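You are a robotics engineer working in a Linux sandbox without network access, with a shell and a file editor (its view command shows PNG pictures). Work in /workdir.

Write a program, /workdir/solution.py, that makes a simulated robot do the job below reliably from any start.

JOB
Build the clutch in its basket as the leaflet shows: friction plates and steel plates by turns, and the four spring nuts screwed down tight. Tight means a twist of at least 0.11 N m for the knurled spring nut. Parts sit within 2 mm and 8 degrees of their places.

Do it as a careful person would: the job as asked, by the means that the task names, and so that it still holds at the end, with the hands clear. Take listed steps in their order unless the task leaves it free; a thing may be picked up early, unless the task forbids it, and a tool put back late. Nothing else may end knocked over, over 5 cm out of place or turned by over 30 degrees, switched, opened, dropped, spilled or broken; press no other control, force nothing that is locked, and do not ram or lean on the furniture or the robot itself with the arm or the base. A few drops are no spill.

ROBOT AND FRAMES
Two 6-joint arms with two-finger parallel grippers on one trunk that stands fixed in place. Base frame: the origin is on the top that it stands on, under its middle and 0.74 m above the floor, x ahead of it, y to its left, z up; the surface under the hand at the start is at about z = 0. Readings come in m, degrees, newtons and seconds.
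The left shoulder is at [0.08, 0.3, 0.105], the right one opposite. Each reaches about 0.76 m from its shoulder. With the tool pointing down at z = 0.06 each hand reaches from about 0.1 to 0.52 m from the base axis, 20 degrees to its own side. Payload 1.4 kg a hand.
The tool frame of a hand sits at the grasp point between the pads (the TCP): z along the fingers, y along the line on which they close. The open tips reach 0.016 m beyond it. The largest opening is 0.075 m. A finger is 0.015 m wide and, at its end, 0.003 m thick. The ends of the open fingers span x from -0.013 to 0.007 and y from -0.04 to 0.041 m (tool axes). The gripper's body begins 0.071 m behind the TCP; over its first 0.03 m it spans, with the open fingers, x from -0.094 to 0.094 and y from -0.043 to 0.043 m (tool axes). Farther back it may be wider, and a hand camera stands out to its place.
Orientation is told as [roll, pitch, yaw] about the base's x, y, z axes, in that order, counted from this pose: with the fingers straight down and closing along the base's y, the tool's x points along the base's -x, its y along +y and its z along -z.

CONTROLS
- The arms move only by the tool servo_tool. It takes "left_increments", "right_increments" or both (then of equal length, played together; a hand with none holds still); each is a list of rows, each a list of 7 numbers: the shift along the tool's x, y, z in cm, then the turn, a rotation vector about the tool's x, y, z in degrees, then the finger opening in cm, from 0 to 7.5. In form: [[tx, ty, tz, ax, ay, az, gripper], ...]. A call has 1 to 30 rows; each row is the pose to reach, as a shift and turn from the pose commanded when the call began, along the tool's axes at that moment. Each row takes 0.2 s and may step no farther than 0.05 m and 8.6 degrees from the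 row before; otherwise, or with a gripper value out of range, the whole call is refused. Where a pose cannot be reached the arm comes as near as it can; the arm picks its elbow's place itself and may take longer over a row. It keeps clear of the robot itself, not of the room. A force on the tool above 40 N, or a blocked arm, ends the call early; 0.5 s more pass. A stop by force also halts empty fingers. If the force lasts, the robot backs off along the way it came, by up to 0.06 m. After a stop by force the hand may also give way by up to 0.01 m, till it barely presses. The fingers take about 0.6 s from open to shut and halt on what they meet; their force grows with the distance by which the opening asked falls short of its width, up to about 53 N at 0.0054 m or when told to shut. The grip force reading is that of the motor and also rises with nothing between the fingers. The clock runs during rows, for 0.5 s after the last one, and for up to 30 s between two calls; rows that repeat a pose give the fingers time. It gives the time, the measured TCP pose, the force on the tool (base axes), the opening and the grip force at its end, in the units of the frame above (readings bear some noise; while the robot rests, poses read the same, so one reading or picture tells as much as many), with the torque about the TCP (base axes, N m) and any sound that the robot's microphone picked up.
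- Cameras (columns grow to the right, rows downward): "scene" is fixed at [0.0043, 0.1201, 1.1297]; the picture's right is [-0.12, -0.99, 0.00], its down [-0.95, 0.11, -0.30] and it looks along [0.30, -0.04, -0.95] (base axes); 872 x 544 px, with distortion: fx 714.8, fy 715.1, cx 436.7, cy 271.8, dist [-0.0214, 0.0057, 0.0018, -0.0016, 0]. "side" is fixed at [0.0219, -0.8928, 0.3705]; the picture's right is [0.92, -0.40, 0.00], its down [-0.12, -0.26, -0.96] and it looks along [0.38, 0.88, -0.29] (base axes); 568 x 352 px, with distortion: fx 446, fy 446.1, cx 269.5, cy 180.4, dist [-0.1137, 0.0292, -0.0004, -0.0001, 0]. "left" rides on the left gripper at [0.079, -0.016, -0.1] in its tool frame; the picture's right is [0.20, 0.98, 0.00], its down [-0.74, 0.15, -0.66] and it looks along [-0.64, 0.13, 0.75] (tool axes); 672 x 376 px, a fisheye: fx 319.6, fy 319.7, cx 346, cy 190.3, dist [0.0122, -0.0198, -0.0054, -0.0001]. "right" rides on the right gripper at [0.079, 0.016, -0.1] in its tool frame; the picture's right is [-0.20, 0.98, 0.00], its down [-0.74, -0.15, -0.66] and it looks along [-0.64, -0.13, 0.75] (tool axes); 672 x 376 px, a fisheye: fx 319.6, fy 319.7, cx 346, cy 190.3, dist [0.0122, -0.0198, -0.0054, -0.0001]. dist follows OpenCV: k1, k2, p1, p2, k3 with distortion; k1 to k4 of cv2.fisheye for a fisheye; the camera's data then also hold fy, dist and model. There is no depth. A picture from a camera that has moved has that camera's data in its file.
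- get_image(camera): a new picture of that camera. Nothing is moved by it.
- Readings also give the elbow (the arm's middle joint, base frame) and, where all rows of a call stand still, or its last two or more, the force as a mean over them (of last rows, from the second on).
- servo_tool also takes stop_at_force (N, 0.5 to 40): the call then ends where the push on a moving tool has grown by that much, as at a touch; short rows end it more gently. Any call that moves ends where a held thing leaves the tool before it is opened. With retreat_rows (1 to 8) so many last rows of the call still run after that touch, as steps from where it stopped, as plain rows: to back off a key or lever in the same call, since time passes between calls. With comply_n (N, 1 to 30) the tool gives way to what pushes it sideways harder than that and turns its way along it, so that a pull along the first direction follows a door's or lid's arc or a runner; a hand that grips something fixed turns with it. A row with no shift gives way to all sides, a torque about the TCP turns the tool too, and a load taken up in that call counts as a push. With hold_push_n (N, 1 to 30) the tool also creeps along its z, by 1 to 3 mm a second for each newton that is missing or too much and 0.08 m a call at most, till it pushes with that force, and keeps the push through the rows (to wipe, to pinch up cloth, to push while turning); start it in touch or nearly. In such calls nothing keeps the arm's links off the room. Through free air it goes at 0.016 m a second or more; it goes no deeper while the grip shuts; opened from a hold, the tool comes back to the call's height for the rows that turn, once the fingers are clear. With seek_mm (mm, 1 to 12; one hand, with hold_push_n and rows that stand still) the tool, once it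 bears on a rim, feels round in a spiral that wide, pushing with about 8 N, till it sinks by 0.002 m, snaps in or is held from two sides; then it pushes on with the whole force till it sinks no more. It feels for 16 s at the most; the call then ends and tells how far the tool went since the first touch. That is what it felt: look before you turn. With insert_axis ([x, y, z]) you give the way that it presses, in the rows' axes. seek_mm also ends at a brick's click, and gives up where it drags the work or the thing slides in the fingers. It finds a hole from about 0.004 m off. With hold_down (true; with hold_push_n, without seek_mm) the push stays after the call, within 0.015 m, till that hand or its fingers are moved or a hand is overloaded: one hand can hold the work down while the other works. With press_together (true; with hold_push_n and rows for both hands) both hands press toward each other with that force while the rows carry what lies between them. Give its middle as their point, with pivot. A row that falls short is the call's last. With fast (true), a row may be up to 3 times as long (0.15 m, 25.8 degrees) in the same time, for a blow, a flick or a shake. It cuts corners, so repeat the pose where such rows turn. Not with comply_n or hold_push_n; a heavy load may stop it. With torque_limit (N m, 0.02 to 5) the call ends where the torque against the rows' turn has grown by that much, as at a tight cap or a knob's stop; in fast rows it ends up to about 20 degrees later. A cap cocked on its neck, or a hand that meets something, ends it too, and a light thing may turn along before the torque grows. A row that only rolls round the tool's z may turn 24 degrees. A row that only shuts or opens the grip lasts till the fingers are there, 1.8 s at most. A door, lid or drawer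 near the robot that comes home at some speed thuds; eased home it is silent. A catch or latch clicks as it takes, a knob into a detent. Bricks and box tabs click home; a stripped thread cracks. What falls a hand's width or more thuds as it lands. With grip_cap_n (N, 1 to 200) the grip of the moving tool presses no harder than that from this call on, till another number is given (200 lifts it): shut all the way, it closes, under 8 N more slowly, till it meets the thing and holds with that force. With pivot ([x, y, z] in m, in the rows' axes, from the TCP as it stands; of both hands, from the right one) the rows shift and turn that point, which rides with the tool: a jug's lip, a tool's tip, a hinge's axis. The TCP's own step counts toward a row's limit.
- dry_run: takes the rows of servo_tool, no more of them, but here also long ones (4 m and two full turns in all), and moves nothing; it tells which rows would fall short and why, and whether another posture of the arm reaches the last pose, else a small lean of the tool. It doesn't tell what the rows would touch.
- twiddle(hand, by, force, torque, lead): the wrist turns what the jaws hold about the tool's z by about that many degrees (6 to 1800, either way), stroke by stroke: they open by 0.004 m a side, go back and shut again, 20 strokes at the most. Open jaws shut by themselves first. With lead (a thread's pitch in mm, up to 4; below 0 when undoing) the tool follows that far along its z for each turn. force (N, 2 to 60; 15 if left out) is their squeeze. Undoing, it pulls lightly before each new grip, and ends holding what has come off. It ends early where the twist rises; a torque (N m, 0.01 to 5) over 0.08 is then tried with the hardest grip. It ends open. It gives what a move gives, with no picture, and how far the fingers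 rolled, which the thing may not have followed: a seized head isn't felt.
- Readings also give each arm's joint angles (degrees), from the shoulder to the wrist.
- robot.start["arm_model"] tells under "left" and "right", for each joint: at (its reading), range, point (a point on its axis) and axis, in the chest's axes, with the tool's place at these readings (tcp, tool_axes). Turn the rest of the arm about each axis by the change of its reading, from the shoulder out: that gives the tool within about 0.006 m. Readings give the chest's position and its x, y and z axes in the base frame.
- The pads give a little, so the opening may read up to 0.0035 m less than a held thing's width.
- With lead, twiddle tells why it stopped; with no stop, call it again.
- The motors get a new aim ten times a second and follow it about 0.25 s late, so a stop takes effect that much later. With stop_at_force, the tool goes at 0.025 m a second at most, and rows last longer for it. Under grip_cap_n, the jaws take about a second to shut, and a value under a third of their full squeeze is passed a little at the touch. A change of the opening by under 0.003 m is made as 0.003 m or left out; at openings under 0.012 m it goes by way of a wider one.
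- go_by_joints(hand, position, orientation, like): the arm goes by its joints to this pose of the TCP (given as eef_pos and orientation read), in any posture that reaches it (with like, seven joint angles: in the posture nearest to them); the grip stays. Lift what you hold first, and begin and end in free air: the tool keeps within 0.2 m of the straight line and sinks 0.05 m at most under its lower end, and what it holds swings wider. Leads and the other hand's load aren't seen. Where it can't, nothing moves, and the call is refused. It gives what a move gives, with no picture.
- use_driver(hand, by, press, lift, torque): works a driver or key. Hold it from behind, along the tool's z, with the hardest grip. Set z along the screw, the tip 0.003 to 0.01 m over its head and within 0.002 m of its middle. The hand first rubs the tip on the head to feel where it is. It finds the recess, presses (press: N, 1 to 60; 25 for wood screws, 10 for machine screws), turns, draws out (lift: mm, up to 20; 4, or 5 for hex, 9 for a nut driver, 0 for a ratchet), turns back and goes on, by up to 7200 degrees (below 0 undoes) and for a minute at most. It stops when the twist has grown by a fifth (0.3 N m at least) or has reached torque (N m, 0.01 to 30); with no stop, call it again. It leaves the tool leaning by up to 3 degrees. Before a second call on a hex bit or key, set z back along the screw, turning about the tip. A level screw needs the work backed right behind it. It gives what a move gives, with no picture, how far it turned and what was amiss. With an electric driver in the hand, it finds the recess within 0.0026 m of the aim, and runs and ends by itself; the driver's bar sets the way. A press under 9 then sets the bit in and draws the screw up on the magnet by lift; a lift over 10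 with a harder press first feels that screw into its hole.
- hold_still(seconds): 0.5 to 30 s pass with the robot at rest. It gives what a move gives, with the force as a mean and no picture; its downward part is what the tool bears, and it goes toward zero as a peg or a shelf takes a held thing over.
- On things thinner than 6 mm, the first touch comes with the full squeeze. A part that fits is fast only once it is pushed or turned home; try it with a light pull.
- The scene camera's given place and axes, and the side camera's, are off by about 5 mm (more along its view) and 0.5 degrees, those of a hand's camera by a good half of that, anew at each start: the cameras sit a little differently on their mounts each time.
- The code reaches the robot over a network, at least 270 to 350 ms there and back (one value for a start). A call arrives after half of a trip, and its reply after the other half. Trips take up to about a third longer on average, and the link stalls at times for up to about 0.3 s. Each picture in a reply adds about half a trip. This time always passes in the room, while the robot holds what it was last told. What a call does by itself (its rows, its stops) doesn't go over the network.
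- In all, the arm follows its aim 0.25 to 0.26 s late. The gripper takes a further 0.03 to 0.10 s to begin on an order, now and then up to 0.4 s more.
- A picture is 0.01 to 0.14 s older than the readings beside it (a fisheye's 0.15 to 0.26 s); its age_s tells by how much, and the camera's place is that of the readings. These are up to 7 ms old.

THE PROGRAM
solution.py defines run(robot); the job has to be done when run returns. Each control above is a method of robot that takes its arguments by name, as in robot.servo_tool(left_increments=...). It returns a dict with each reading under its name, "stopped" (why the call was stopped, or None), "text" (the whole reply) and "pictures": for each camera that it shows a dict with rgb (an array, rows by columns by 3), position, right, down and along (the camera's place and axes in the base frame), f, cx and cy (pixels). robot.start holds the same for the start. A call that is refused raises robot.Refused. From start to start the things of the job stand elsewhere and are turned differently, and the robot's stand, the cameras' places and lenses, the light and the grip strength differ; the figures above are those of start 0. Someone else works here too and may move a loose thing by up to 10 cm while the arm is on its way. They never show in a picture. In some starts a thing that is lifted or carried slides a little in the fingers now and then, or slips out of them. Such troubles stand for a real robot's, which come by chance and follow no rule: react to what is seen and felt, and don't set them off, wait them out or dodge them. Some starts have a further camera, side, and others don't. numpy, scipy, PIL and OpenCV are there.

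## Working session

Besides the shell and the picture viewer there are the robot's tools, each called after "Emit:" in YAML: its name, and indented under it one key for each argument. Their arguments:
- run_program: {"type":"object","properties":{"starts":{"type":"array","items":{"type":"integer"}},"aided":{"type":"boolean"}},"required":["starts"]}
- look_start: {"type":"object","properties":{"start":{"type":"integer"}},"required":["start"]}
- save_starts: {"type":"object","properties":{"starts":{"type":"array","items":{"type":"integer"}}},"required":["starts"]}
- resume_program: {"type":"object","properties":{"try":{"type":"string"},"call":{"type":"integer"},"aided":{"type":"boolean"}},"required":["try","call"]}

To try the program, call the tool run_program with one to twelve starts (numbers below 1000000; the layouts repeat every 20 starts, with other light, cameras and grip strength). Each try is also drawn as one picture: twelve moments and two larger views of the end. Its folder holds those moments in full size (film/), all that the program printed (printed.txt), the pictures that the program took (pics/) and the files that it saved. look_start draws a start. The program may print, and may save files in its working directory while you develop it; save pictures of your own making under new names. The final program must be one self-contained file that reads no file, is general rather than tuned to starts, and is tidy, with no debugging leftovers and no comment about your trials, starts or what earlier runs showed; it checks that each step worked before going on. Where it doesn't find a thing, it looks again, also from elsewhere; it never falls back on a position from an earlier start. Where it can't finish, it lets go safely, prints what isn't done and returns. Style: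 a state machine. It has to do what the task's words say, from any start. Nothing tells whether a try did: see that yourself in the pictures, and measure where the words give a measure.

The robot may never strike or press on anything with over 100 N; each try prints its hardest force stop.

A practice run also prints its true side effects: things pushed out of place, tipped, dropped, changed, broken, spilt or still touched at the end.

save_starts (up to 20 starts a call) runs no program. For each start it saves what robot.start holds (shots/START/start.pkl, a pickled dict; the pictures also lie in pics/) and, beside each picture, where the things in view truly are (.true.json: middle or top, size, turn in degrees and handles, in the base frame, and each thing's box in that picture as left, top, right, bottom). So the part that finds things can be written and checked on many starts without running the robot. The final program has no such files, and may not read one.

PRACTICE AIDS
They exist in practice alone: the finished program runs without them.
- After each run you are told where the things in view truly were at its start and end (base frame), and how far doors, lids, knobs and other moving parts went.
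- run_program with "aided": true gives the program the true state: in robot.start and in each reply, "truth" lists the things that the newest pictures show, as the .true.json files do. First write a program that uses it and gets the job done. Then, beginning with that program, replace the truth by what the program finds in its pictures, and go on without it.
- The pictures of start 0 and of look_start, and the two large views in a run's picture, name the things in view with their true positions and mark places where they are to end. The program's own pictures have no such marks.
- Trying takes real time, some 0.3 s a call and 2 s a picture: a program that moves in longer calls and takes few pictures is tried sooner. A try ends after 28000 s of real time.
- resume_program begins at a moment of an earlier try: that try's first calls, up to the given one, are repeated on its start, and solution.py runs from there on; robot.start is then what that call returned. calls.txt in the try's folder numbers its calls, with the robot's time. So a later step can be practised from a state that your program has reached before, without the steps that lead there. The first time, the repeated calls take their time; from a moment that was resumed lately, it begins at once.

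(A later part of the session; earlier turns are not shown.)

View /workdir/tmp/a.png

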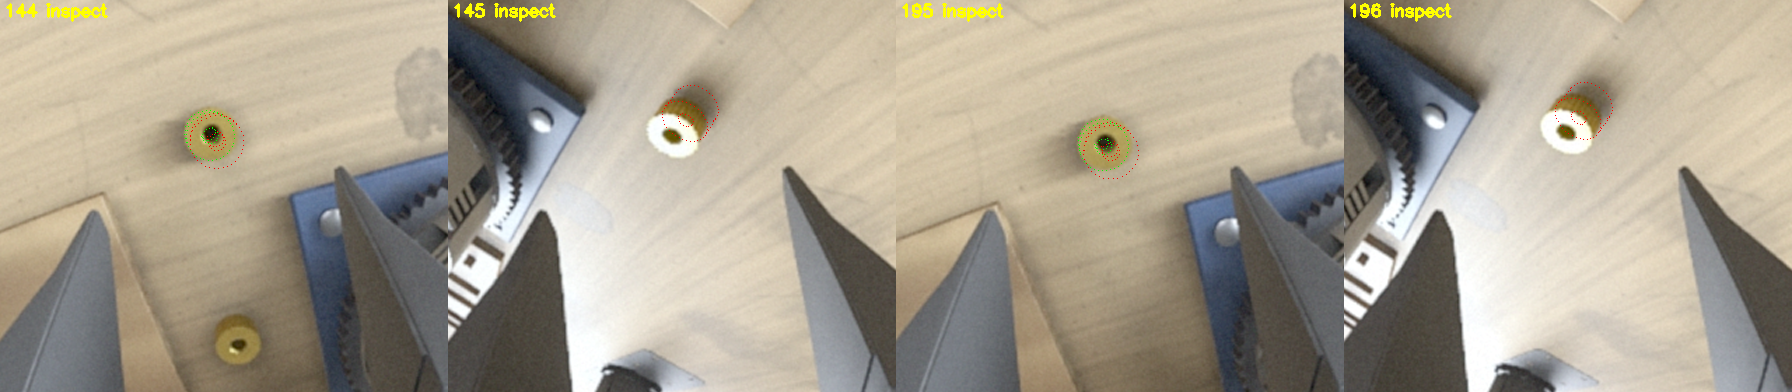

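```bash
cd /workdir; wc -l src/*; ls runs | tail -30; cat src/l_job.py
```

```text
    90 src/a_geom.py
   275 src/b_shape.py
   181 src/c_view.py
    58 src/d_hand.py
    66 src/d_kin.py
   132 src/e_arm.py
    27 src/f_calib.py
    88 src/g_world.py
   149 src/h_scene.py
   147 src/i_close.py
    90 src/i_learn.py
   152 src/j_plan.py
   100 src/k_clutch.py
   206 src/k_hand.py
   567 src/l_job.py
  2328 total
021_start8
022_start8
023_start21
023_start22
023_start23
023_start24
023_start25
023_start26
023_start27
023_start28
023_start29
023_start30
023_start32
023_start33
024_start23
025_start25
026_start32
027_start31
027_start34
027_start35
027_start36
027_start37
027_start38
027_start39
027_start43
027_start48
027_start49
027_start50
027_start53
028_start16
from k_hand import *


# ---------------------------------------------------------------- the job

TIGHT = 0.15, 0.18  # N m: the twist that ends a nut's run, and the twist that confirms it
CLUTCH_TOP = 118.0
PATIENCE = 12  # setbacks with one part before giving up


class Job:
    """Each state is a method that returns the next one."""

    def __init__(self, robot):
        self.robot, self.things = robot, []
        self.hands = [Hand(robot, side, self.things) for side in ("left", "right")]
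        self.things.append(stands(self.hands))
        self.grips, self.correction = all_grips(), np.eye(4)
        self.clutch, self.hand, self.calibrated = None, self.hands[0], False
        self.begin_step()

    def begin_step(self):
        self.part = self.move = None
        self.banned, self.snags, self.blanks = [], [], []  # grasps tried, places of trouble, places found empty
        self.setbacks, self.tight = 0, False

    def run(self, state):
        while state and self.setbacks <= PATIENCE:
            state = self.attempt(state)
        if state:
            self.attempt(self.give_up)

    def attempt(self, state):
        try:
            return state()
        except (Trouble, self.robot.Refused, np.linalg.LinAlgError, ValueError, cv2.error) as trouble:
            print(f"{state.__name__}: {trouble}")
            self.setbacks += 1
            return self.recover

    @property
    def step(self):
        return self.clutch.step

    @property
    def built(self):
        return [self.clutch.basket] + self.clutch.parts

    def seat(self):
        return self.clutch.seat(self.step)

    def of_kind(self, *kinds):
        return [thing for thing in self.things if thing.kind in kinds]

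    def loose(self, *kinds):
        return [thing for thing in self.of_kind(*kinds) if thing not in self.built]

    def around_part(self):
        return [thing for thing in self.things if thing is not self.part]

    def use(self, hand):
        if hand is not self.hand:
            self.hand.park()
            self.hand = hand

    def look(self, target, unlike=(), farther=0):
        """A picture of a point from the hand at work, or else from the other one."""
        for hand in sorted(self.hands, key=lambda hand: hand is not self.hand):
            self.use(hand)
            hand.grip = OPEN
            view = hand.look(target, unlike, farther=farther)
            if view:
                return view
        raise Trouble(f"neither hand can look at {target.round()}")

    def fixtures(self):
        """What cannot be mistaken for a loose small part, as its place is known."""
        return self.built + self.loose(LEAFLET, *LARGE)

    # ------------------------------------------------------------ finding things

    def overview(self):
        for hand in self.hands:
            hand.park()
        return Scene(self.robot.get_image(camera="scene")["pictures"]["scene"], self.correction, self.hands)

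    def lay_out(self, scene):
        """Finds everything afresh in the scene camera's picture."""
        leaflet = scene.leaflet()
        if leaflet:
            scene.strike_thing(leaflet)
        baskets = scene.large(BASKET, 1)
        if not leaflet or not baskets:
            raise Trouble("the leaflet or the basket is not to be seen")
        self.clutch = Clutch(baskets[0])
        self.things[1:] = [leaflet] + baskets
        self.find_loose(scene)
        for side, kind in ((1, FRICTION), (-1, STEEL)):
            if self.loose(kind):
                pose = scene.tray(side, self.loose(kind))
                self.things += [Thing(TRAYS[side], pose), Thing(FITTINGS[side], pose)]

    def find_loose(self, scene):
        """Brings the loose parts up to date; those that have not stirred keep what is known of them."""
        for thing in self.built + self.of_kind(LEAFLET):
            scene.strike_thing(thing)
        for kind in LARGE + SMALL:
            count, known = kind.count - len(self.of_kind(kind)) + len(self.loose(kind)), self.loose(kind)
            self.things[:] = [thing for thing in self.things if thing not in known]
            blanks = self.blanks if kind is self.step.kind else []
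            for thing in scene.large(kind, count) if kind in LARGE else scene.small(kind, count, self.clutch.basket.at, blanks):
                self.things.append(next((old for old in known if old.close and norm((old.seen - thing.seen)[:2]) < 3), thing))

    def set_out(self):
        """Clears the scene camera's view and finds the things."""
        for hand in self.hands:
            if hand.command is None:
                hand.rejoin()
                hand.straight(shifted(hand.pose(), 50 * Z), rest=0)
        self.scene = self.overview()
        self.lay_out(self.scene)
        return self.calibrate

    def calibrate(self):
        """Each hand looks at the large parts in several postures, to learn where it truly is."""
        calibration = Calibration(self.hands)
        marks = self.of_kind(BASKET, HUB, *PLATES)
        for hand in self.hands:
            near = sorted(self.loose(PRESSURE, *PLATES), key=lambda thing: norm(thing.at - hand.chain.base))[:4]
            targets = [thing.at for thing in near] + [thing.at + 33 * Z for thing in self.of_kind(BASKET) * 4 + self.loose(HUB)]
            wishes = [(0, -70), (12, 70), (0, 0), (25, -35), (0, -70), (25, 0), (0, 70), (0, 0), (25, 0)]
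            views = []
            for target, (lean, roll), hand.grip in zip(targets, wishes, [75, 40, 15, 55] + [75] * 5):
                views.append(hand.look(target, wish=(lean, roll * hand.sign), farther=20))
            hand.park()
            views = [view for view in views if view]
            calibration.fit_mount(hand, views[:6])
            for view in views:
                calibration.study(view, marks)
            if len(calibration.sightings[hand]) < 7:
                raise Trouble(f"the {hand.side} hand's camera made out too little")
        calibration.solve()
        places = [calibration.place(thing) for thing in calibration.places]
        self.correction = self.correction @ self.scene.realigned([thing.seen for thing in calibration.places],
                                                                 [T[:3, 3] for T in places])
        basket = calibration.place(self.clutch.basket)
        self.lay_out(self.overview())
        self.clutch.basket.pose = basket
        for hand in self.hands:
            hand.margin = 14.0
        self.calibrated = True
        return self.choose

    def survey(self):
        self.part = None
        self.find_loose(self.overview())
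        return self.choose

    def reach_cost(self, point, hand):
        distance = norm((point - hand.chain.base)[:2])
        return max(distance - 280, 2.5 * (230 - distance), 0)

    def choose(self):
        """Picks the handiest loose part of the kind that is due."""
        def effort(part, hand):
            return self.reach_cost(part.at, hand) + 200 * sum(norm(at - part.at) < 20 for at in self.snags)

        pairs = [(part, hand) for part in self.loose(self.step.kind) for hand in self.hands]
        if not pairs:
            return self.search
        self.part, hand = min(pairs, key=lambda pair: effort(*pair))
        self.use(hand)
        return self.inspect

    def spotted(self, kind, spot, view):
        """The pose of a part that a hand's picture shows near a spot, if there is one."""
        known = [thing for thing in self.things if thing.kind in (BASKET, *LARGE, *SMALL)]
        if kind in LARGE:
            guesses = varied(level(*spot[:2]), (0, 9, 18), np.arange(0, kind.period / DEG, 6))
            found = measure_large(kind, guesses, view, 80, hiders(known))
            poses = [found.pose] * bool(found.score > GOOD)
        else:
            poses = [level(*view.ground(centroid(blob), spot[2])[0]) for blob in find_blobs(kind, spot, view, self.fixtures(), 90)]
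        taken = [thing.at for thing in known] + self.blanks
        return next((T for T in poses if all(norm((T[:3, 3] - at)[:2]) > 18 for at in taken)), None)

    def search(self):
        """The hands' cameras go over the clutch and the bench for a part that the scene camera does not show."""
        kind, middle = self.step.kind, self.clutch.basket.at
        spots = [np.array([x, y, 14.0]) for x in (150, 290, 430, 560) for y in range(-420, 421, 140)]
        spots = [spot for spot in spots if gaps(self.things[:3], spot[None], 20)[1:].min() > 15]
        spots.sort(key=lambda spot: norm(spot - (self.snags + [middle])[0]) + 100 * (spot[1] < 0))
        for spot in [self.seat()[:3, 3] * Z + middle] * (kind in SMALL) + spots:
            self.use(min(self.hands, key=lambda hand: self.reach_cost(spot, hand) + 80 * (hand is not self.hand)))
            self.hand.grip = OPEN
            view = self.hand.look(spot, farther=50)
            pose = self.spotted(kind, spot, view) if view else None
            if pose is not None:
                self.things.append(Thing(kind, pose))
                return self.choose
        self.blanks = []
        self.setbacks += 3
        raise Trouble(f"no {kind.name} is to be seen")

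    def inspect(self):
        """Measures the part from close by, with its small neighbours."""
        part, kind = self.part, self.part.kind
        views, found = [], Fit(part.pose)
        while len(views) < (3 if kind in LARGE else 4) and found.score < GOOD:
            if kind in LARGE:
                views.append(self.look(part.at + kind.hull[:, 2].mean() * Z, views, 15))
                rises = (-4, 4) if len(views) == 1 else (-16, -6, 4, 14)
                tilts = (0, 8, 16, 26) if len(views) > 1 else (0, 8, 16) if kind is PRESSURE else (0,)
                turns = np.arange(0, kind.period / DEG, 5 if len(tilts) == 1 else 10)
                found = measure_large(kind, varied(part.pose, rises, turns, tilts), views[-1], 4 + 8 * len(views))
            else:
                views.append(self.look(part.at, views))
                found = measure_small(kind, part.at, views, self.fixtures())
        if found.score < 0.3:
            self.blanks.append(part.at)
            raise Trouble(f"the {kind.name} is not where it was")
        self.note(part, found)
        for thing in self.loose(*SMALL) if kind in SMALL else []:
            if thing is not part and norm(thing.at - part.at) < 60:
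                found = measure_small(thing.kind, thing.at, views, self.fixtures(), 8)
                if norm(found.pose[:3, 3] - part.at) > 10:
                    self.note(thing, found)
        return self.plan

    def note(self, thing, found):
        if found.score >= 0.3:
            trays = self.of_kind(*TRAYS.values())
            thing.pose, thing.close = resting(thing.kind, found.pose, trays) if thing.kind in SMALL else found.pose, True

    # ------------------------------------------------------------ fetching a part

    def free_spot(self):
        """A bare place on the bench that both hands reach."""
        spots = np.array([[x, y, 6.0] for x in range(135, 211, 15) for y in range(-150, 151, 15)])
        room = gaps(self.around_part(), spots[:, None], 60)[1:].min(0)
        return spots[np.argmax(room - 0.05 * np.abs(spots[:, 1]) + 0.05 * spots[:, 0])] * [1, 1, 0]

    def best_move(self):
        """The move that takes the part to its place, or else to where a better grasp can be had."""
        part, step, kind = self.part, self.step, self.part.kind
        things, turns = self.around_part(), turns_of(kind)
        goals = (self.seat() @ level(z=step.drops)[:, None] @ turns).reshape(-1, 4, 4)
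        costs = np.repeat((step.drops - step.drops.min()) * step.drop_cost, len(turns))
        move = plan_move(self.hands, part, self.grips[kind], things, goals, costs, self.seat()[2, 3] + step.entry + 14,
                         60 if kind is PIN else 42, self.banned, 45 * DEG * (kind is NUT))
        self.final = np.isfinite(move.cost)
        leeway = {SPRING: 24, PIN: 0}.get(kind, 36)
        for tips in (np.arange(-leeway, leeway + 1, 12), np.array([-90, 90])) if kind in SMALL else ():
            if not np.isfinite(move.cost):
                poses = np.array([shifted(T, Z * (0.5 - carry(T, kind.hull)[:, 2].min())) for T in frame(about(Y, tips * DEG))])
                goals = (level(*self.free_spot()) @ turns @ poses[:, None]).reshape(-1, 4, 4)
                costs = np.repeat((wrap(tips, 90) / max(leeway, 1)) ** 2, len(turns))
                move = plan_move(self.hands, part, self.grips[kind], things, goals, costs, 0, 50, self.banned)
        return move

    def plan(self):
        """Finds a grasp and a move, and has the robot check that the arm keeps clear of itself in them."""
        for _ in range(10):
            self.move = move = self.best_move()
            if not np.isfinite(move.cost):
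                break
            self.use(move.arm)
            tool = move.pick @ move.grip
            if self.hand.reaches(tool, self.hand.eased(tool @ frame(p=-38 * Z)), shifted(tool, 35 * Z), move.goal @ move.grip):
                return self.pick
        raise Trouble(f"no way to grasp the {self.part.kind.name}")

    def pick(self):
        """Looks once more from just above the part, takes it and lifts it."""
        hand, move, part, kind = self.hand, self.move, self.part, self.part.kind
        hand.grip = min(OPEN, move.width + 2 * move.gap)
        hand.travel(hand.eased(move.pick @ move.grip @ frame(p=-38 * Z)))
        others = hiders(thing for thing in self.fixtures() if thing is not part and norm(thing.at - part.at) < 150)
        if kind in LARGE:
            found = measure_large(kind, varied(move.pick, turns=(-10, -5, 0, 5, 10)), hand.snap(), 6, others)
        else:
            found = measure_large(kind, [move.pick], hand.snap(), 6, others, [3, 3, 0.3, 0.02, 0.02, 0.01])
        if found.score < 0.3:
            raise Trouble(f"the {kind.name} is not where it was")
        move.pick = found.pose
        self.banned.append(move.pick @ move.grip)
        hand.straight(move.pick @ move.grip @ frame(p=-18 * Z), pace=0.4)
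        hand.arrive(move.pick @ move.grip)
        if not hand.squeeze(move.width):
            raise Trouble(f"the fingers missed the {kind.name}")
        hand.take(part, move.pick)
        if kind in SMALL:
            hand.held[1, 3] = inv(move.grip)[1, 3]
        self.grasped, self.lifted, self.retries = hand.held, shifted(hand.pose(), 35 * Z), 0
        hand.straight(self.lifted, pace=0.25)
        return self.study_load

    def mind_load(self):
        if not self.hand.holds(self.move.width):
            raise Trouble(f"the {self.part.kind.name} slipped out")

    def measure_load(self, view):
        """Finds how the part sits in the fingers; it may have slid or swung between them."""
        hand, kind = self.hand, self.part.kind
        tool, pinch = hand.pose(), frame(p=(TIP - 4) * Z)
        if kind in LARGE:
            held, slides, radius, spread = hand.held, [0], 6, LOOSE / 2
        else:
            held, slides, radius, spread = self.grasped, np.arange(-6, 6.1, 1.5), 0, [1, 0.5, 0.6, 0.02, 0.05, 0.001]
        rolls, yaws = ((-5, 0, 5), (-5, -2.5, 0, 2.5, 5)) if kind in PLATES else ((0,), (0,))
        swings = np.array([[roll, pitch, yaw] for roll in rolls for pitch in range(-20, 21, 5) for yaw in yaws]) * DEG
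        slid, swung = tool @ frame(p=np.outer(slides, X)), pinch @ frame(rotation(swings)) @ inv(pinch)
        found = measure_large(kind, slid @ held, view, radius, (), spread)
        other = measure_large(kind, (slid[:, None] @ swung @ held).reshape(-1, 4, 4), view, radius, (), spread)
        found = other if other.score > found.score + 0.05 else found
        if found.score < 0.25:
            raise Trouble(f"the {kind.name} is not to be made out in the fingers")
        hand.held = inv(tool) @ found.pose

    def study_load(self):
        """Sees how a small part sits in the fingers while there is plain wood behind it."""
        self.mind_load()
        if self.part.kind in SMALL:
            self.measure_load(self.hand.snap())
            self.grasped = self.hand.held
        return self.align if self.final else self.set_aside

    def put_down(self, pose):
        hand, part = self.hand, self.part
        hand.travel(hand.eased(shifted(pose @ inv(hand.held), 25 * Z)))
        hand.arrive(pose @ inv(hand.held))
        hand.let_go(min(OPEN, self.move.width + 2 * self.move.gap))
        if part.kind in SMALL:
            part.pose, part.close = level(*part.at[:2], max(10, part.at[2] - 5)), False

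    def set_aside(self):
        """Puts the part down on a bare place, to take it anew."""
        self.put_down(self.move.goal)
        self.banned = []
        self.setbacks += 1
        return self.inspect

    # ------------------------------------------------------------ putting a part in

    def lowest_drop(self, turn):
        """The least height over its seat at which the fingers have room to let the part go."""
        heights = (inv(self.seat()) @ self.move.goal)[2, 3] + np.arange(0, 9, 0.5)
        tools = self.seat() @ level(z=heights) @ turn @ inv(self.hand.held)
        fingers = carry(tools, hand_points(self.move.width + 4)[0])
        return heights[gaps(self.built, fingers, 2.0 if self.part.kind in PLATES else 0.5).min(0).argmax()]

    def align(self):
        """Brings the part just over its place, by pictures that show both."""
        hand, step, kind = self.hand, self.step, self.part.kind
        turn = level(yaw=yaw_of(inv(self.seat()) @ self.move.goal))
        hand.travel(self.seat() @ level(z=step.entry + 16) @ turn @ inv(hand.held))
        for attempt in range(6):
            self.mind_load()
            view = hand.snap()
            if kind is not PIN:  # the dark pin is lost against the bearing
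                self.measure_load(view)
            self.target = self.clutch.register(view, [(kind.shape, hand.pose() @ hand.held)]) @ self.seat() @ turn
            self.drop = self.lowest_drop(turn)
            over = max(step.entry + 4, self.drop)
            foot = carry(hand.held, Z[None] * kind.hull[:, 2].min())[0]
            miss = to_twist(inv(self.target @ level(z=over)) @ hand.pose() @ hand.held)
            aside = carry(inv(self.target) @ hand.pose(), foot[None])[0, :2]
            worst = max(norm(aside) / step.tolerance, abs(miss[2]) / 2.5, norm(miss[3:5]) / (2.5 * DEG), abs(miss[5]) / DEG * (kind in LARGE))
            if attempt and worst < 0.8 + 0.2 * attempt:
                return self.lower
            hand.settle(self.target @ level(z=over) @ inv(hand.held), foot, 0.7 * step.tolerance)
        raise Trouble(f"the {kind.name} could not be lined up")

    def lower(self):
        """Lowers the part into its place and lets go."""
        hand, step, kind = self.hand, self.step, self.part.kind
        if self.drop < step.entry - 3.5:
            trial = max(step.entry - 7, self.drop - 2.5)
            if not hand.sink(self.target @ level(z=trial) @ inv(hand.held), step.entry - 2 - trial):
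                raise Trouble(f"the {kind.name} does not go in")
        if kind is NUT:
            return self.catch_thread
        goal = self.target @ level(z=self.drop) @ inv(hand.held)
        if hand.pose()[2, 3] > goal[2, 3] + 1 and not hand.sink(goal, 4):
            if self.drop + hand.pose()[2, 3] - goal[2, 3] > step.entry - min(step.entry / 2, 12):
                raise Trouble(f"the {kind.name} does not go in")
            hand.straight(hand.pose(), free=False)
        self.mind_load()
        return self.release

    def release(self):
        self.hand.let_go(self.move.width + 4, CLUTCH_TOP)
        self.part.pose, self.part.close = self.seat() @ level(z=THREAD * (self.part.kind is NUT)), True
        return self.reach_nut if self.part.kind is NUT else self.check

    def sight_nut(self):
        """The seat of the nut in the hand's frame, and the nut's height over it."""
        seat, found = self.clutch.find_due(self.hand.snap())
        height = (inv(seat) @ found.pose)[2, 3]
        if found.score < GOOD or height > THREAD + 1.2:
            raise Trouble("the nut is not on its stud")
        return seat, height

    def catch_thread(self):
        """Presses the nut on its stud and gives it a first turn, so that it stays when let go."""
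        hand, grip = self.hand, inv(self.hand.held)
        centre = self.target @ level(z=THREAD)
        hand.straight(shifted(centre @ grip, -3 * Z), pace=0.07, free=False)
        self.sight_nut()
        room = stroke_room(hand, centre, grip, self.around_part(), 120)[0][0]
        hand.twist(centre @ level(yaw=-np.arange(max(room, 1) + 1) * 5 * DEG), grip, TIGHT[0])
        return self.release

    def reach_nut(self):
        """Sets the open fingers round the nut where they can turn it farthest."""
        hand = self.hand
        self.stroke = plan_stroke(hand, self.seat() @ level(z=2), self.around_part())
        if len(self.stroke[1]) < 4:
            raise Trouble("the nut cannot be turned")
        hand.grip, self.stops, self.turned = NUT_OPENING, 0, 0.0
        hand.travel(hand.eased(self.seat() @ level(z=THREAD + 20) @ self.stroke[0]))
        return self.screw

    def screw(self):
        """One stroke. The nut also draws the hub round, until the studs are on the base's diagonals."""
        hand, (grip, angles) = self.hand, self.stroke
        seat, height = self.sight_nut()
        if self.turned > 9 * 360 * DEG or self.stops > 2:
            self.setbacks += 3
            raise Trouble("the nut does not come down tight")
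        hand.arrive(seat @ level(z=height) @ grip, 2.2)
        if not hand.squeeze(2 * NUT.radius):
            raise Trouble("the fingers missed the nut")
        astray = self.clutch.twist * (abs(self.clutch.twist) > 2.5 * DEG and height < THREAD - 1)
        swing = level(yaw=np.linspace(0, -np.clip(2 * astray, -9 * DEG, 9 * DEG), len(angles)))
        seats = seat @ inv(self.step.seat) @ swing @ self.step.seat @ level(z=height)
        reached, stopped = hand.twist(seats @ level(yaw=angles), grip, TIGHT[self.stops > 0])
        self.turned, self.stops = self.turned - angles[reached], self.stops + 1 if stopped else 0
        if self.stops >= 2 and height < 1.5:
            self.tight = True
            hand.let_go(NUT_OPENING, CLUTCH_TOP)
            return self.check
        hand.set_grip(NUT_OPENING, 5)
        hand.go(seats[reached] @ level(yaw=angles[reached::-1]) @ grip)
        return self.screw

    def check(self):
        """Looks whether the part sits in its place."""
        kind, views, sightings = self.part.kind, [], []
        for least in (0.5, 0.45, 0.4) if kind in LARGE else (0.3,) * 3:
            views.append(self.look(self.seat()[:3, 3], views))
            seat, found = self.clutch.find_due(views[-1])
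            miss = to_twist(inv(seat) @ found.pose)
            least = max([least - 0.02 * self.setbacks, 0.3] + [other.score - 0.1 for other in sightings if kind in LARGE])
            if found.score > least and norm(miss[:2]) < 2 and norm(miss[3:5]) < 2.5 * DEG:
                if abs(miss[2]) < 2 and (self.tight or kind is not NUT):
                    self.clutch.add(self.part)
                    self.begin_step()
                    return self.survey if len(self.clutch.parts) < len(STEPS) else self.finish
                if kind is NUT and miss[2] < THREAD + 1.2:
                    self.setbacks += 1
                    self.use(self.move.arm)
                    return self.reach_nut
            sightings.append(Fit(self.seat() @ inv(seat) @ found.pose, found.score))
        if kind in SMALL:
            sightings.append(measure_small(kind, self.seat()[:3, 3], views, self.fixtures(), 60))
        self.astray = max(sightings, key=lambda found: found.score)
        return self.mend

    # ------------------------------------------------------------ troubles and the end

    def mend(self):
        """A plate that hangs is pressed home; any other part that has gone astray is taken again."""
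        self.setbacks += 1
        if self.astray.score < 0.3:
            self.things.remove(self.part)
            self.snags.append(self.clutch.basket.at)
            return self.survey
        self.part.pose, self.part.close, self.tight = self.astray.pose, True, False
        off = self.part.at - self.seat()[:3, 3]
        return self.press if self.part.kind in PLATES and norm(off[:2]) < 6 and self.setbacks % 4 else self.plan

    def press(self):
        """The shut fingers bear on a plate's highest side, draw it toward its place and push it down."""
        plate, kind = self.part, self.part.kind
        spots = level(yaw=np.arange(0, 360, 10) * DEG) @ level(47.8, 0, kind.hull[:, 2].max())
        fingers = [level(yaw=side * np.pi / 2) @ frame(about(Y, lean * DEG) @ DOWN) @ frame(p=-TIP * Z)
                   for side in (1, -1) for lean in (-15, 0, 15)]

        def tools(pose):
            tips = pose @ spots
            return level(*tips[:, :3, 3].T, yaw_of(tips))[:, None] @ fingers

        heights, poses = (plate.pose @ spots)[:, 2, 3], tools(plate.pose)
        costs = crowding(self.around_part(), shifted(poses, -3 * Z).reshape(-1, 4, 4), (0,), -1, 3).reshape(poses.shape[:2])
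        costs = np.array([0.3 * costs + awkwardness(hand, poses, 30) + (heights.max() - heights)[:, None] for hand in self.hands])
        if not np.isfinite(costs.min()):
            return self.plan
        arm, spot, finger = np.unravel_index(costs.argmin(), costs.shape)
        self.use(self.hands[arm])
        hand = self.hand
        hand.grip = 0
        hand.travel(shifted(poses[spot, finger], 25 * Z))
        offset = self.clutch.register(hand.snap(), [(kind.shape, plate.pose)])
        pose, seat = offset @ plate.pose, offset @ self.seat()
        home = seat @ level(yaw=yaw_of(inv(seat) @ pose) - wrap(yaw_of(inv(seat) @ pose), kind.period)) @ spots[spot]
        draw = (1.5 * (home - pose @ spots[spot])[:3, 3] + 2.5 * home[:3, 0]) * [1, 1, 0]
        touch = shifted(tools(pose)[spot, finger], -0.4 * draw)
        hand.arrive(shifted(touch, 4 * Z))
        hand.go(shifted(touch, [-3 * Z, draw - 4 * Z, draw - 8 * Z]), pace=0.05, free=False)
        hand.circle(shifted(touch, 0.7 * draw - 9 * Z), 2.5)
        hand.let_go(0, CLUTCH_TOP)
        return self.check

    def free_hands(self):
        """Lets go of whatever is not safely held, and lifts the hands clear."""
        for hand in self.hands:
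            if hand.load and hand.holds(self.move.width):
                hand.straight(hand.eased(shifted(hand.pose(), 30 * Z)), pace=0.25)
            elif not hand.parked and hand.command is not None:
                hand.let_go(hand.grip or hand.width + 6, CLUTCH_TOP)
            if not hand.sure:
                hand.rejoin()

    def recover(self):
        """Gets the hands free and takes the step up again."""
        self.free_hands()
        if not self.calibrated:
            for hand in self.hands:
                hand.bays.reverse()
                hand.parked = False
            return self.set_out
        if self.hand.load:
            self.retries += 1
            if self.retries < 3:
                self.hand.travel(self.lifted)
                return self.study_load
            self.put_down(self.move.pick)
        if self.part is None:
            return self.survey
        off = self.part.at - self.clutch.basket.at
        if self.move and norm(off[:2]) < 100 and off[2] > 30:
            self.part.pose, self.part.close = self.seat(), True
            return self.check
        self.snags.insert(0, self.part.at)
        self.part.close = False
        return self.survey

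    def give_up(self):
        """Puts back what is held, takes the hands away and tells what is left."""
        done = len(self.clutch.parts) if self.clutch else 0
        print("Not done:", ", ".join(step.kind.name for step in STEPS[done:]))
        self.free_hands()
        if self.hand.load:
            self.put_down(self.move.pick)
        for hand in self.hands:
            hand.park()

    def finish(self):
        for hand in self.hands:
            hand.park()
        print("The clutch is built and its four nuts are tight.")


def run(robot):
    job = Job(robot)
    job.run(job.set_out)
```

```bash
cd /workdir; cat src/a_geom.py src/b_shape.py
```

```text
import re

import cv2
import numpy as np
from scipy.spatial.transform import Rotation as Rot

DEG = np.pi / 180
X, Y, Z = np.eye(3)
DOWN = np.diag([-1.0, 1.0, -1.0])  # the tool's axes with the fingers straight down


class Trouble(Exception):
    """A step did not go as it should."""


# ---------------------------------------------------------------- geometry
# Lengths are in mm, angles in radians, poses are 4 x 4 matrices or stacks of them.

def frame(R=np.eye(3), p=(0, 0, 0)):
    R, p = np.asarray(R, float), np.asarray(p, float)
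    T = np.zeros(np.broadcast_shapes(R.shape[:-2], p.shape[:-1]) + (4, 4))
    T[..., :3, :3], T[..., :3, 3], T[..., 3, 3] = R, p, 1
    return T


def rotation(vector):
    vector = np.asarray(vector, float)
    return Rot.from_rotvec(vector.reshape(-1, 3)).as_matrix().reshape(vector.shape + (3,))


def about(axis, angle):
    return rotation(np.asarray(angle, float)[..., None] * axis)


def level(x=0.0, y=0.0, z=0.0, yaw=0.0):
    return frame(about(Z, yaw), np.stack(np.broadcast_arrays(x, y, z), -1))


def inv(T):
    R = np.swapaxes(T[..., :3, :3], -1, -2)
    return frame(R, -(R @ T[..., :3, 3:])[..., 0])


def carry(T, points):
    return points @ np.swapaxes(T[..., :3, :3], -1, -2) + T[..., None, :3, 3]


def from_twist(d):
    return frame(rotation(d[..., 3:]), d[..., :3])


def to_twist(T):
    turn = Rot.from_matrix(T[..., :3, :3].reshape(-1, 3, 3)).as_rotvec()
    return np.concatenate([T[..., :3, 3], turn.reshape(T.shape[:-2] + (3,))], -1)


def shifted(T, by):
    return frame(p=by) @ T


def between(A, B, share):
    """Poses on the straight way from A to B."""
    return A @ from_twist(np.asarray(share, float)[..., None] * to_twist(inv(A) @ B))


def norm(v):
    return np.linalg.norm(v, axis=-1)


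def unit(v):
    return v / (norm(v)[..., None] + 1e-12)


def wrap(angle, period=2 * np.pi):
    return (angle + period / 2) % period - period / 2


def yaw_of(T):
    return np.arctan2(T[..., 1, 0] - T[..., 0, 1], T[..., 0, 0] + T[..., 1, 1])


def tilt_of(T):
    return np.arccos(np.clip(T[..., 2, 2], -1, 1))


def tipped(axis):
    """The shortest rotation that takes z to this axis."""
    normal = np.cross(Z, axis)
    normal = np.where(norm(normal)[..., None] < 1e-9, X, unit(normal))
    return rotation(normal * np.arccos(np.clip(unit(axis)[..., 2:], -1, 1)))
from a_geom import *


# ---------------------------------------------------------------- shapes

class Shape:
    """A thing's edges, to look for in pictures, and its solids, which hide and obstruct."""

    def __init__(self):
        self.points, self.tangents = np.zeros((0, 3)), np.zeros((0, 3))
        self.walls, self.blocks = [], []
        self.tubes = np.zeros((0, 9))

    def add(self, points, tangents):
        self.points = np.vstack([self.points, points])
        self.tangents = np.vstack([self.tangents, unit(np.broadcast_to(tangents, points.shape))])

    def line(self, a, b, count, turn=0.0):
        a, b = np.array([a, b], float) @ about(Z, turn * DEG).T
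        self.add(a + (b - a) * (np.arange(count)[:, None] + 0.5) / count, b - a)

    def ring(self, radius, z, count, centre=(0, 0), span=(0, 360)):
        R = about(Z, (span[0] + (span[1] - span[0]) * (np.arange(count) + 0.5) / count) * DEG)
        self.add(R[..., 0] * radius + [*centre, z], R[..., 1])

    def wall(self, radius, low, high, count, centre=(0, 0)):
        """The outline of an upright cylinder, which depends on the viewpoint."""
        self.walls.append((radius, low, high, count, np.array(centre, float)))

    def tube(self, inner, outer, low, high, centre=(0, 0), teeth=(0, 0, 0)):
        """teeth: their number, the angle of the first and their half width (below 0 for gaps)."""
        self.tubes = np.vstack([self.tubes, [*centre, inner, outer, low, high, teeth[0], teeth[1] * DEG, teeth[2]]])

    def block(self, middle, half):
        self.blocks.append((np.array(middle, float), np.array(half, float)))

    def join(self, other, at):
        """Takes over another shape's solids, and those of its edges that show a turn about z."""
        points = other.points + at
        telling = np.abs((other.tangents * unit(np.cross(Z, points))).sum(1)) < 0.9
        self.add(points[telling], other.tangents[telling])
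        self.walls += [(radius, low + at[2], high + at[2], count, centre + at[:2])
                       for radius, low, high, count, centre in other.walls if norm(centre + at[:2]) > 1]
        self.tubes = np.vstack([self.tubes, other.tubes + [*at[:2], 0, 0, at[2], at[2], 0, 0, 0]])

    def edges(self, eye):
        points, tangents = [self.points], [self.tangents]
        for radius, low, high, count, centre in self.walls:
            way = eye[:2] - centre
            if norm(way) > radius * 1.2:
                for sign in (1, -1):
                    angle = np.arctan2(way[1], way[0]) + sign * np.arccos(radius / norm(way))
                    foot = np.r_[centre + radius * np.array([np.cos(angle), np.sin(angle)]), low]
                    points.append(foot + Z * (high - low) * (np.arange(count)[:, None] + 0.5) / count)
                    tangents.append(np.tile(Z, (count, 1)))
        return np.vstack(points), np.vstack(tangents)

    @staticmethod
    def off_teeth(tube, x, y):
        count, first, half = tube[6:9]
        aside = np.hypot(x, y) * np.abs(np.sin(wrap(np.arctan2(y, x) - first, 2 * np.pi / count)))
        return np.sign(half) * aside - half

    def hides(self, points, eye, skin=0.3):
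        hidden = np.zeros(len(points), bool)
        way = eye - points
        flat = (way[:, :2] ** 2).sum(1) + 1e-9
        for tube in self.tubes:
            start = points[:, :2] - tube[:2]
            nearest = -(start * way[:, :2]).sum(1) / flat
            miss = ((start + nearest[:, None] * way[:, :2]) ** 2).sum(1)
            inner, outer = (np.sqrt(np.maximum(r ** 2 - miss, 0) / flat)
                            for r in (tube[2] + skin * (tube[2] > 0), tube[3] - skin))
            ends = np.sort((tube[4:6, None] + [[skin], [-skin]] - points[:, 2]) / (way[:, 2] + 1e-9), 0)
            low = np.maximum(np.maximum(ends[0], 0), nearest - outer)
            high = np.minimum(np.minimum(ends[1], 1), nearest + outer)
            for enter, leave in ((low, np.minimum(high, nearest - inner)), (np.maximum(low, nearest + inner), high)):
                hit = leave > enter
                if tube[6] and hit.any():
                    at = start[hit] + np.linspace(enter[hit], leave[hit], 4)[..., None] * way[hit, :2]
                    hit[hit] = (self.off_teeth(tube, at[..., 0], at[..., 1]) < -skin).any(0)
                hidden |= hit
        return hidden

    def distance(self, points):
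        """How far points lie outside the solids; below 0 inside."""
        def join(*gaps):
            return np.sqrt(sum(np.maximum(gap, 0) ** 2 for gap in gaps)) + np.minimum(np.maximum.reduce(gaps), 0)

        least = np.full(points.shape[:-1], np.inf)
        for tube in self.tubes:
            x, y = points[..., 0] - tube[0], points[..., 1] - tube[1]
            radius = np.hypot(x, y)
            gaps = [np.maximum(radius - tube[3], tube[2] - radius) if tube[2] else radius - tube[3],
                    np.maximum(points[..., 2] - tube[5], tube[4] - points[..., 2])]
            if tube[6]:
                gaps.append(self.off_teeth(tube, x, y))
            least = np.minimum(least, join(*gaps))
        for middle, half in self.blocks:
            least = np.minimum(least, join(*np.moveaxis(np.abs(points - middle) - half, -1, 0)))
        return least


def around(radius, first, count):
    return about(Z, (first + np.arange(count) * 360 / count) * DEG)[:, :2, 0] * radius


POSTS = around(29.05, 45, 4)


def basket_shape():
    s = Shape()
    for turn in range(0, 360, 90):
        s.line((75, -75, 8.5), (75, 75, 8.5), 24, turn)
    for bolt in around(84.85, 45, 4):
        s.ring(5.95, 12.9, 10, bolt)
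        s.tube(0, 6, 0, 13, bolt)
    s.ring(61.05, 27.1, 60)
    for turn in range(0, 360, 60):
        for radius, z, gap in ((61.1, 70, 9.1), (58, 70, 9.1), (54.95, 66.9, 7.4), (54.95, 32, 7.4)):
            end, slot = np.arcsin(np.array([gap, 7.4]) / radius) / DEG
            angles = np.array([end, 20 + slot / 3, 40 - slot / 3, 60 - end])
            corners = about(Z, angles * DEG)[..., 0] * radius + Z * z
            for a, b in zip(corners, corners[1:]):
                s.line(a, b, 4, turn)
        for y in (-7.4, 7.4):
            for x in (60.65, 54.45):
                s.line((x, y, 34), (x, y, 65), 8, turn)
    s.wall(8.5, 32, 66, 10)
    s.ring(6.5, 69, 16)
    s.ring(8.5, 32, 16)
    s.block((0, 0, 5), (75, 75, 5))
    s.tube(0, 61.05, 0, 32)
    s.tube(0, 68, 14, 24)
    s.tube(55.2, 60.8, 0, 66.9, teeth=(6, 0, -7.6))
    s.tube(58, 60.8, 66, 70, teeth=(6, 0, -9.1))
    s.tube(0, 8.5, 0, 66)
    s.tube(0, 6.5, 65, 69)
    return s


def hub_shape():
    s = Shape()
    s.ring(53, 4.4, 80)
    for turn in range(15, 360, 30):
        for y in (-5.7, 5.7):
            s.line((40.95, y, 5.4), (40.95, y, 20), 5, turn)
        s.line((40.95, -5.7, 4.4), (40.95, 5.7, 4.4), 3, turn)
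        s.ring(37.65, 25.4, 3, span=(turn + 9, turn + 21))
    s.ring(13, 36.2, 30)
    s.ring(8.7, 36.2, 24)
    s.ring(13, 25.4, 24)
    s.wall(13, 25.4, 36.2, 3)
    for post in POSTS:
        s.wall(4.94, 25.4, 55, 10, post)
        s.ring(4.94, 56.5, 10, post)
        s.ring(4.94, 25.4, 10, post)
        s.wall(2.55, 56.5, 62, 4, post)
        s.ring(1.55, 64, 6, post)
        s.tube(0, 4.94, 25, 56.5, post)
        s.tube(0, 2.55, 56, 63, post)
    s.tube(0, 53, 0, 4.4)
    s.tube(0, 37.65, 0, 25.4)
    s.tube(37, 40.95, 0, 21, teeth=(12, 15, 5.7))
    s.tube(8.7, 13, 25, 36.2)
    return s


def friction_shape():
    s = Shape()
    for turn in range(0, 360, 60):
        s.ring(53.3, 3, 14, span=(turn + 8, turn + 52))
        s.line((60, -6.5, 3), (60, 6.5, 3), 4, turn)
        for y in (-6.5, 6.5):
            s.line((52.3, y, 3), (60, y, 3), 3, turn)
    s.ring(42.3, 3, 80)
    s.tube(42.3, 53.3, 0, 3)
    s.tube(53, 60, 0, 3, teeth=(6, 0, 6.5))
    return s


def steel_shape():
    s = Shape()
    s.ring(53, 2, 100)
    for turn in range(0, 360, 30):
        s.ring(41.9, 2, 5, span=(turn + 7, turn + 23))
        s.line((38.35, -3.35, 2), (38.35, 3.35, 2), 3, turn)
        for y in (-3.35, 3.35):
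            s.line((41.4, y, 2), (38.85, y, 2), 2, turn)
    s.tube(41.9, 53, 0, 2)
    s.tube(38.35, 42, 0, 2, teeth=(12, 0, 3.35))
    return s


def pressure_shape():
    s = Shape()
    s.ring(53, 7.9, 100)
    s.ring(53, 0, 100)
    s.ring(17.6, 24, 30)
    s.ring(14.3, 24, 30)
    s.ring(17.6, 7.9, 30)
    s.ring(14.3, 18, 24)
    s.wall(17.6, 7.9, 24, 5)
    for post in POSTS:
        s.ring(5.5, 7.9, 14, post)
    s.tube(0, 53, 0, 7.9)
    s.tube(14.3, 17.6, 7, 24)
    s.tube(0, 17.6, 7, 18)
    return s


def bush_shape(inner, outer, half, marks=(), rounded=0.0, sunk=0.0):
    """A round part with a bore, the same way up or down; its origin is its middle."""
    s = Shape()
    for side in (1, -1):
        s.ring(outer - 0.2 * rounded, side * (half - rounded), 36)
        s.ring(inner, side * (half - rounded - sunk), 12 + int(inner * 1.5))
        for radius in marks:
            s.ring(radius, side * half, 12 + int(radius * 1.5))
    s.wall(outer - 0.2 * rounded, rounded - half, half - rounded, int(half))
    s.tube(inner - 0.3 + sunk, outer, -half + 0.8 * rounded, half - 0.8 * rounded)
    return s


def pin_shape():
    s = Shape()
    s.ring(7.3, 11.1, 28)
    s.ring(7.3, 0, 28)
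    s.ring(3.4, -13, 14)
    s.wall(7.3, 0, 11.1, 8)
    s.wall(3.4, -13, 0, 8)
    s.tube(0, 7.4, 0, 11.2)
    s.tube(0, 3.4, -13, 1)
    return s


PITCH = 144.0  # between the plates on a tray
TRAY_TOP, RAIL_TOP = 9.0, 17.0


def tray_shape(side):
    """The origin lies amid the four pairs of rails; side is 1 for the left tray and -1 for the right."""
    s = Shape()
    corners = np.array([[139, 139, TRAY_TOP], [139, -195, TRAY_TOP], [-139, -195, TRAY_TOP], [-139, 139, TRAY_TOP]])
    for a, b in zip(corners * [1, side, 1], np.roll(corners, 1, 0) * [1, side, 1]):
        s.line(a, b, 40)
    s.block((0, -28 * side, 0), (139, 167, TRAY_TOP))
    return s


def fittings_shape(side):
    """The rails on a tray, with the pegs for the springs or the socket for the pin."""
    s = Shape()
    for x in (-PITCH / 2, PITCH / 2):
        for y in np.add.outer([-PITCH / 2, PITCH / 2], [-29, 29]).flat:
            s.block((x, y, 0), (57, 4, RAIL_TOP))
            for edge in (y - 4, y + 4):
                s.line((x - 57, edge, RAIL_TOP), (x + 57, edge, RAIL_TOP), 10)
    for x, y, radius, top in [(-115 + 46 * k, -168, 4.5, 23) for k in range(4)] if side > 0 else [(121, 172, 8, 30)]:
        s.tube(0, radius, 0, top, (x, y))
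        s.ring(radius, top, 12, (x, y))
    return s


LEAFLET_LEAN = 30 * DEG


def leaflet_shape():
    """The card's face, with z up along it from the middle of its foot, and what stands behind it."""
    s = Shape()
    s.line((0, -210, 0), (0, 210, 0), 80)
    for y in (-210, 210):
        s.line((0, y, 0), (0, y, 297), 40)
    s.block((90, 0, 148.5), (90, 210, 148.5))
    return s
```

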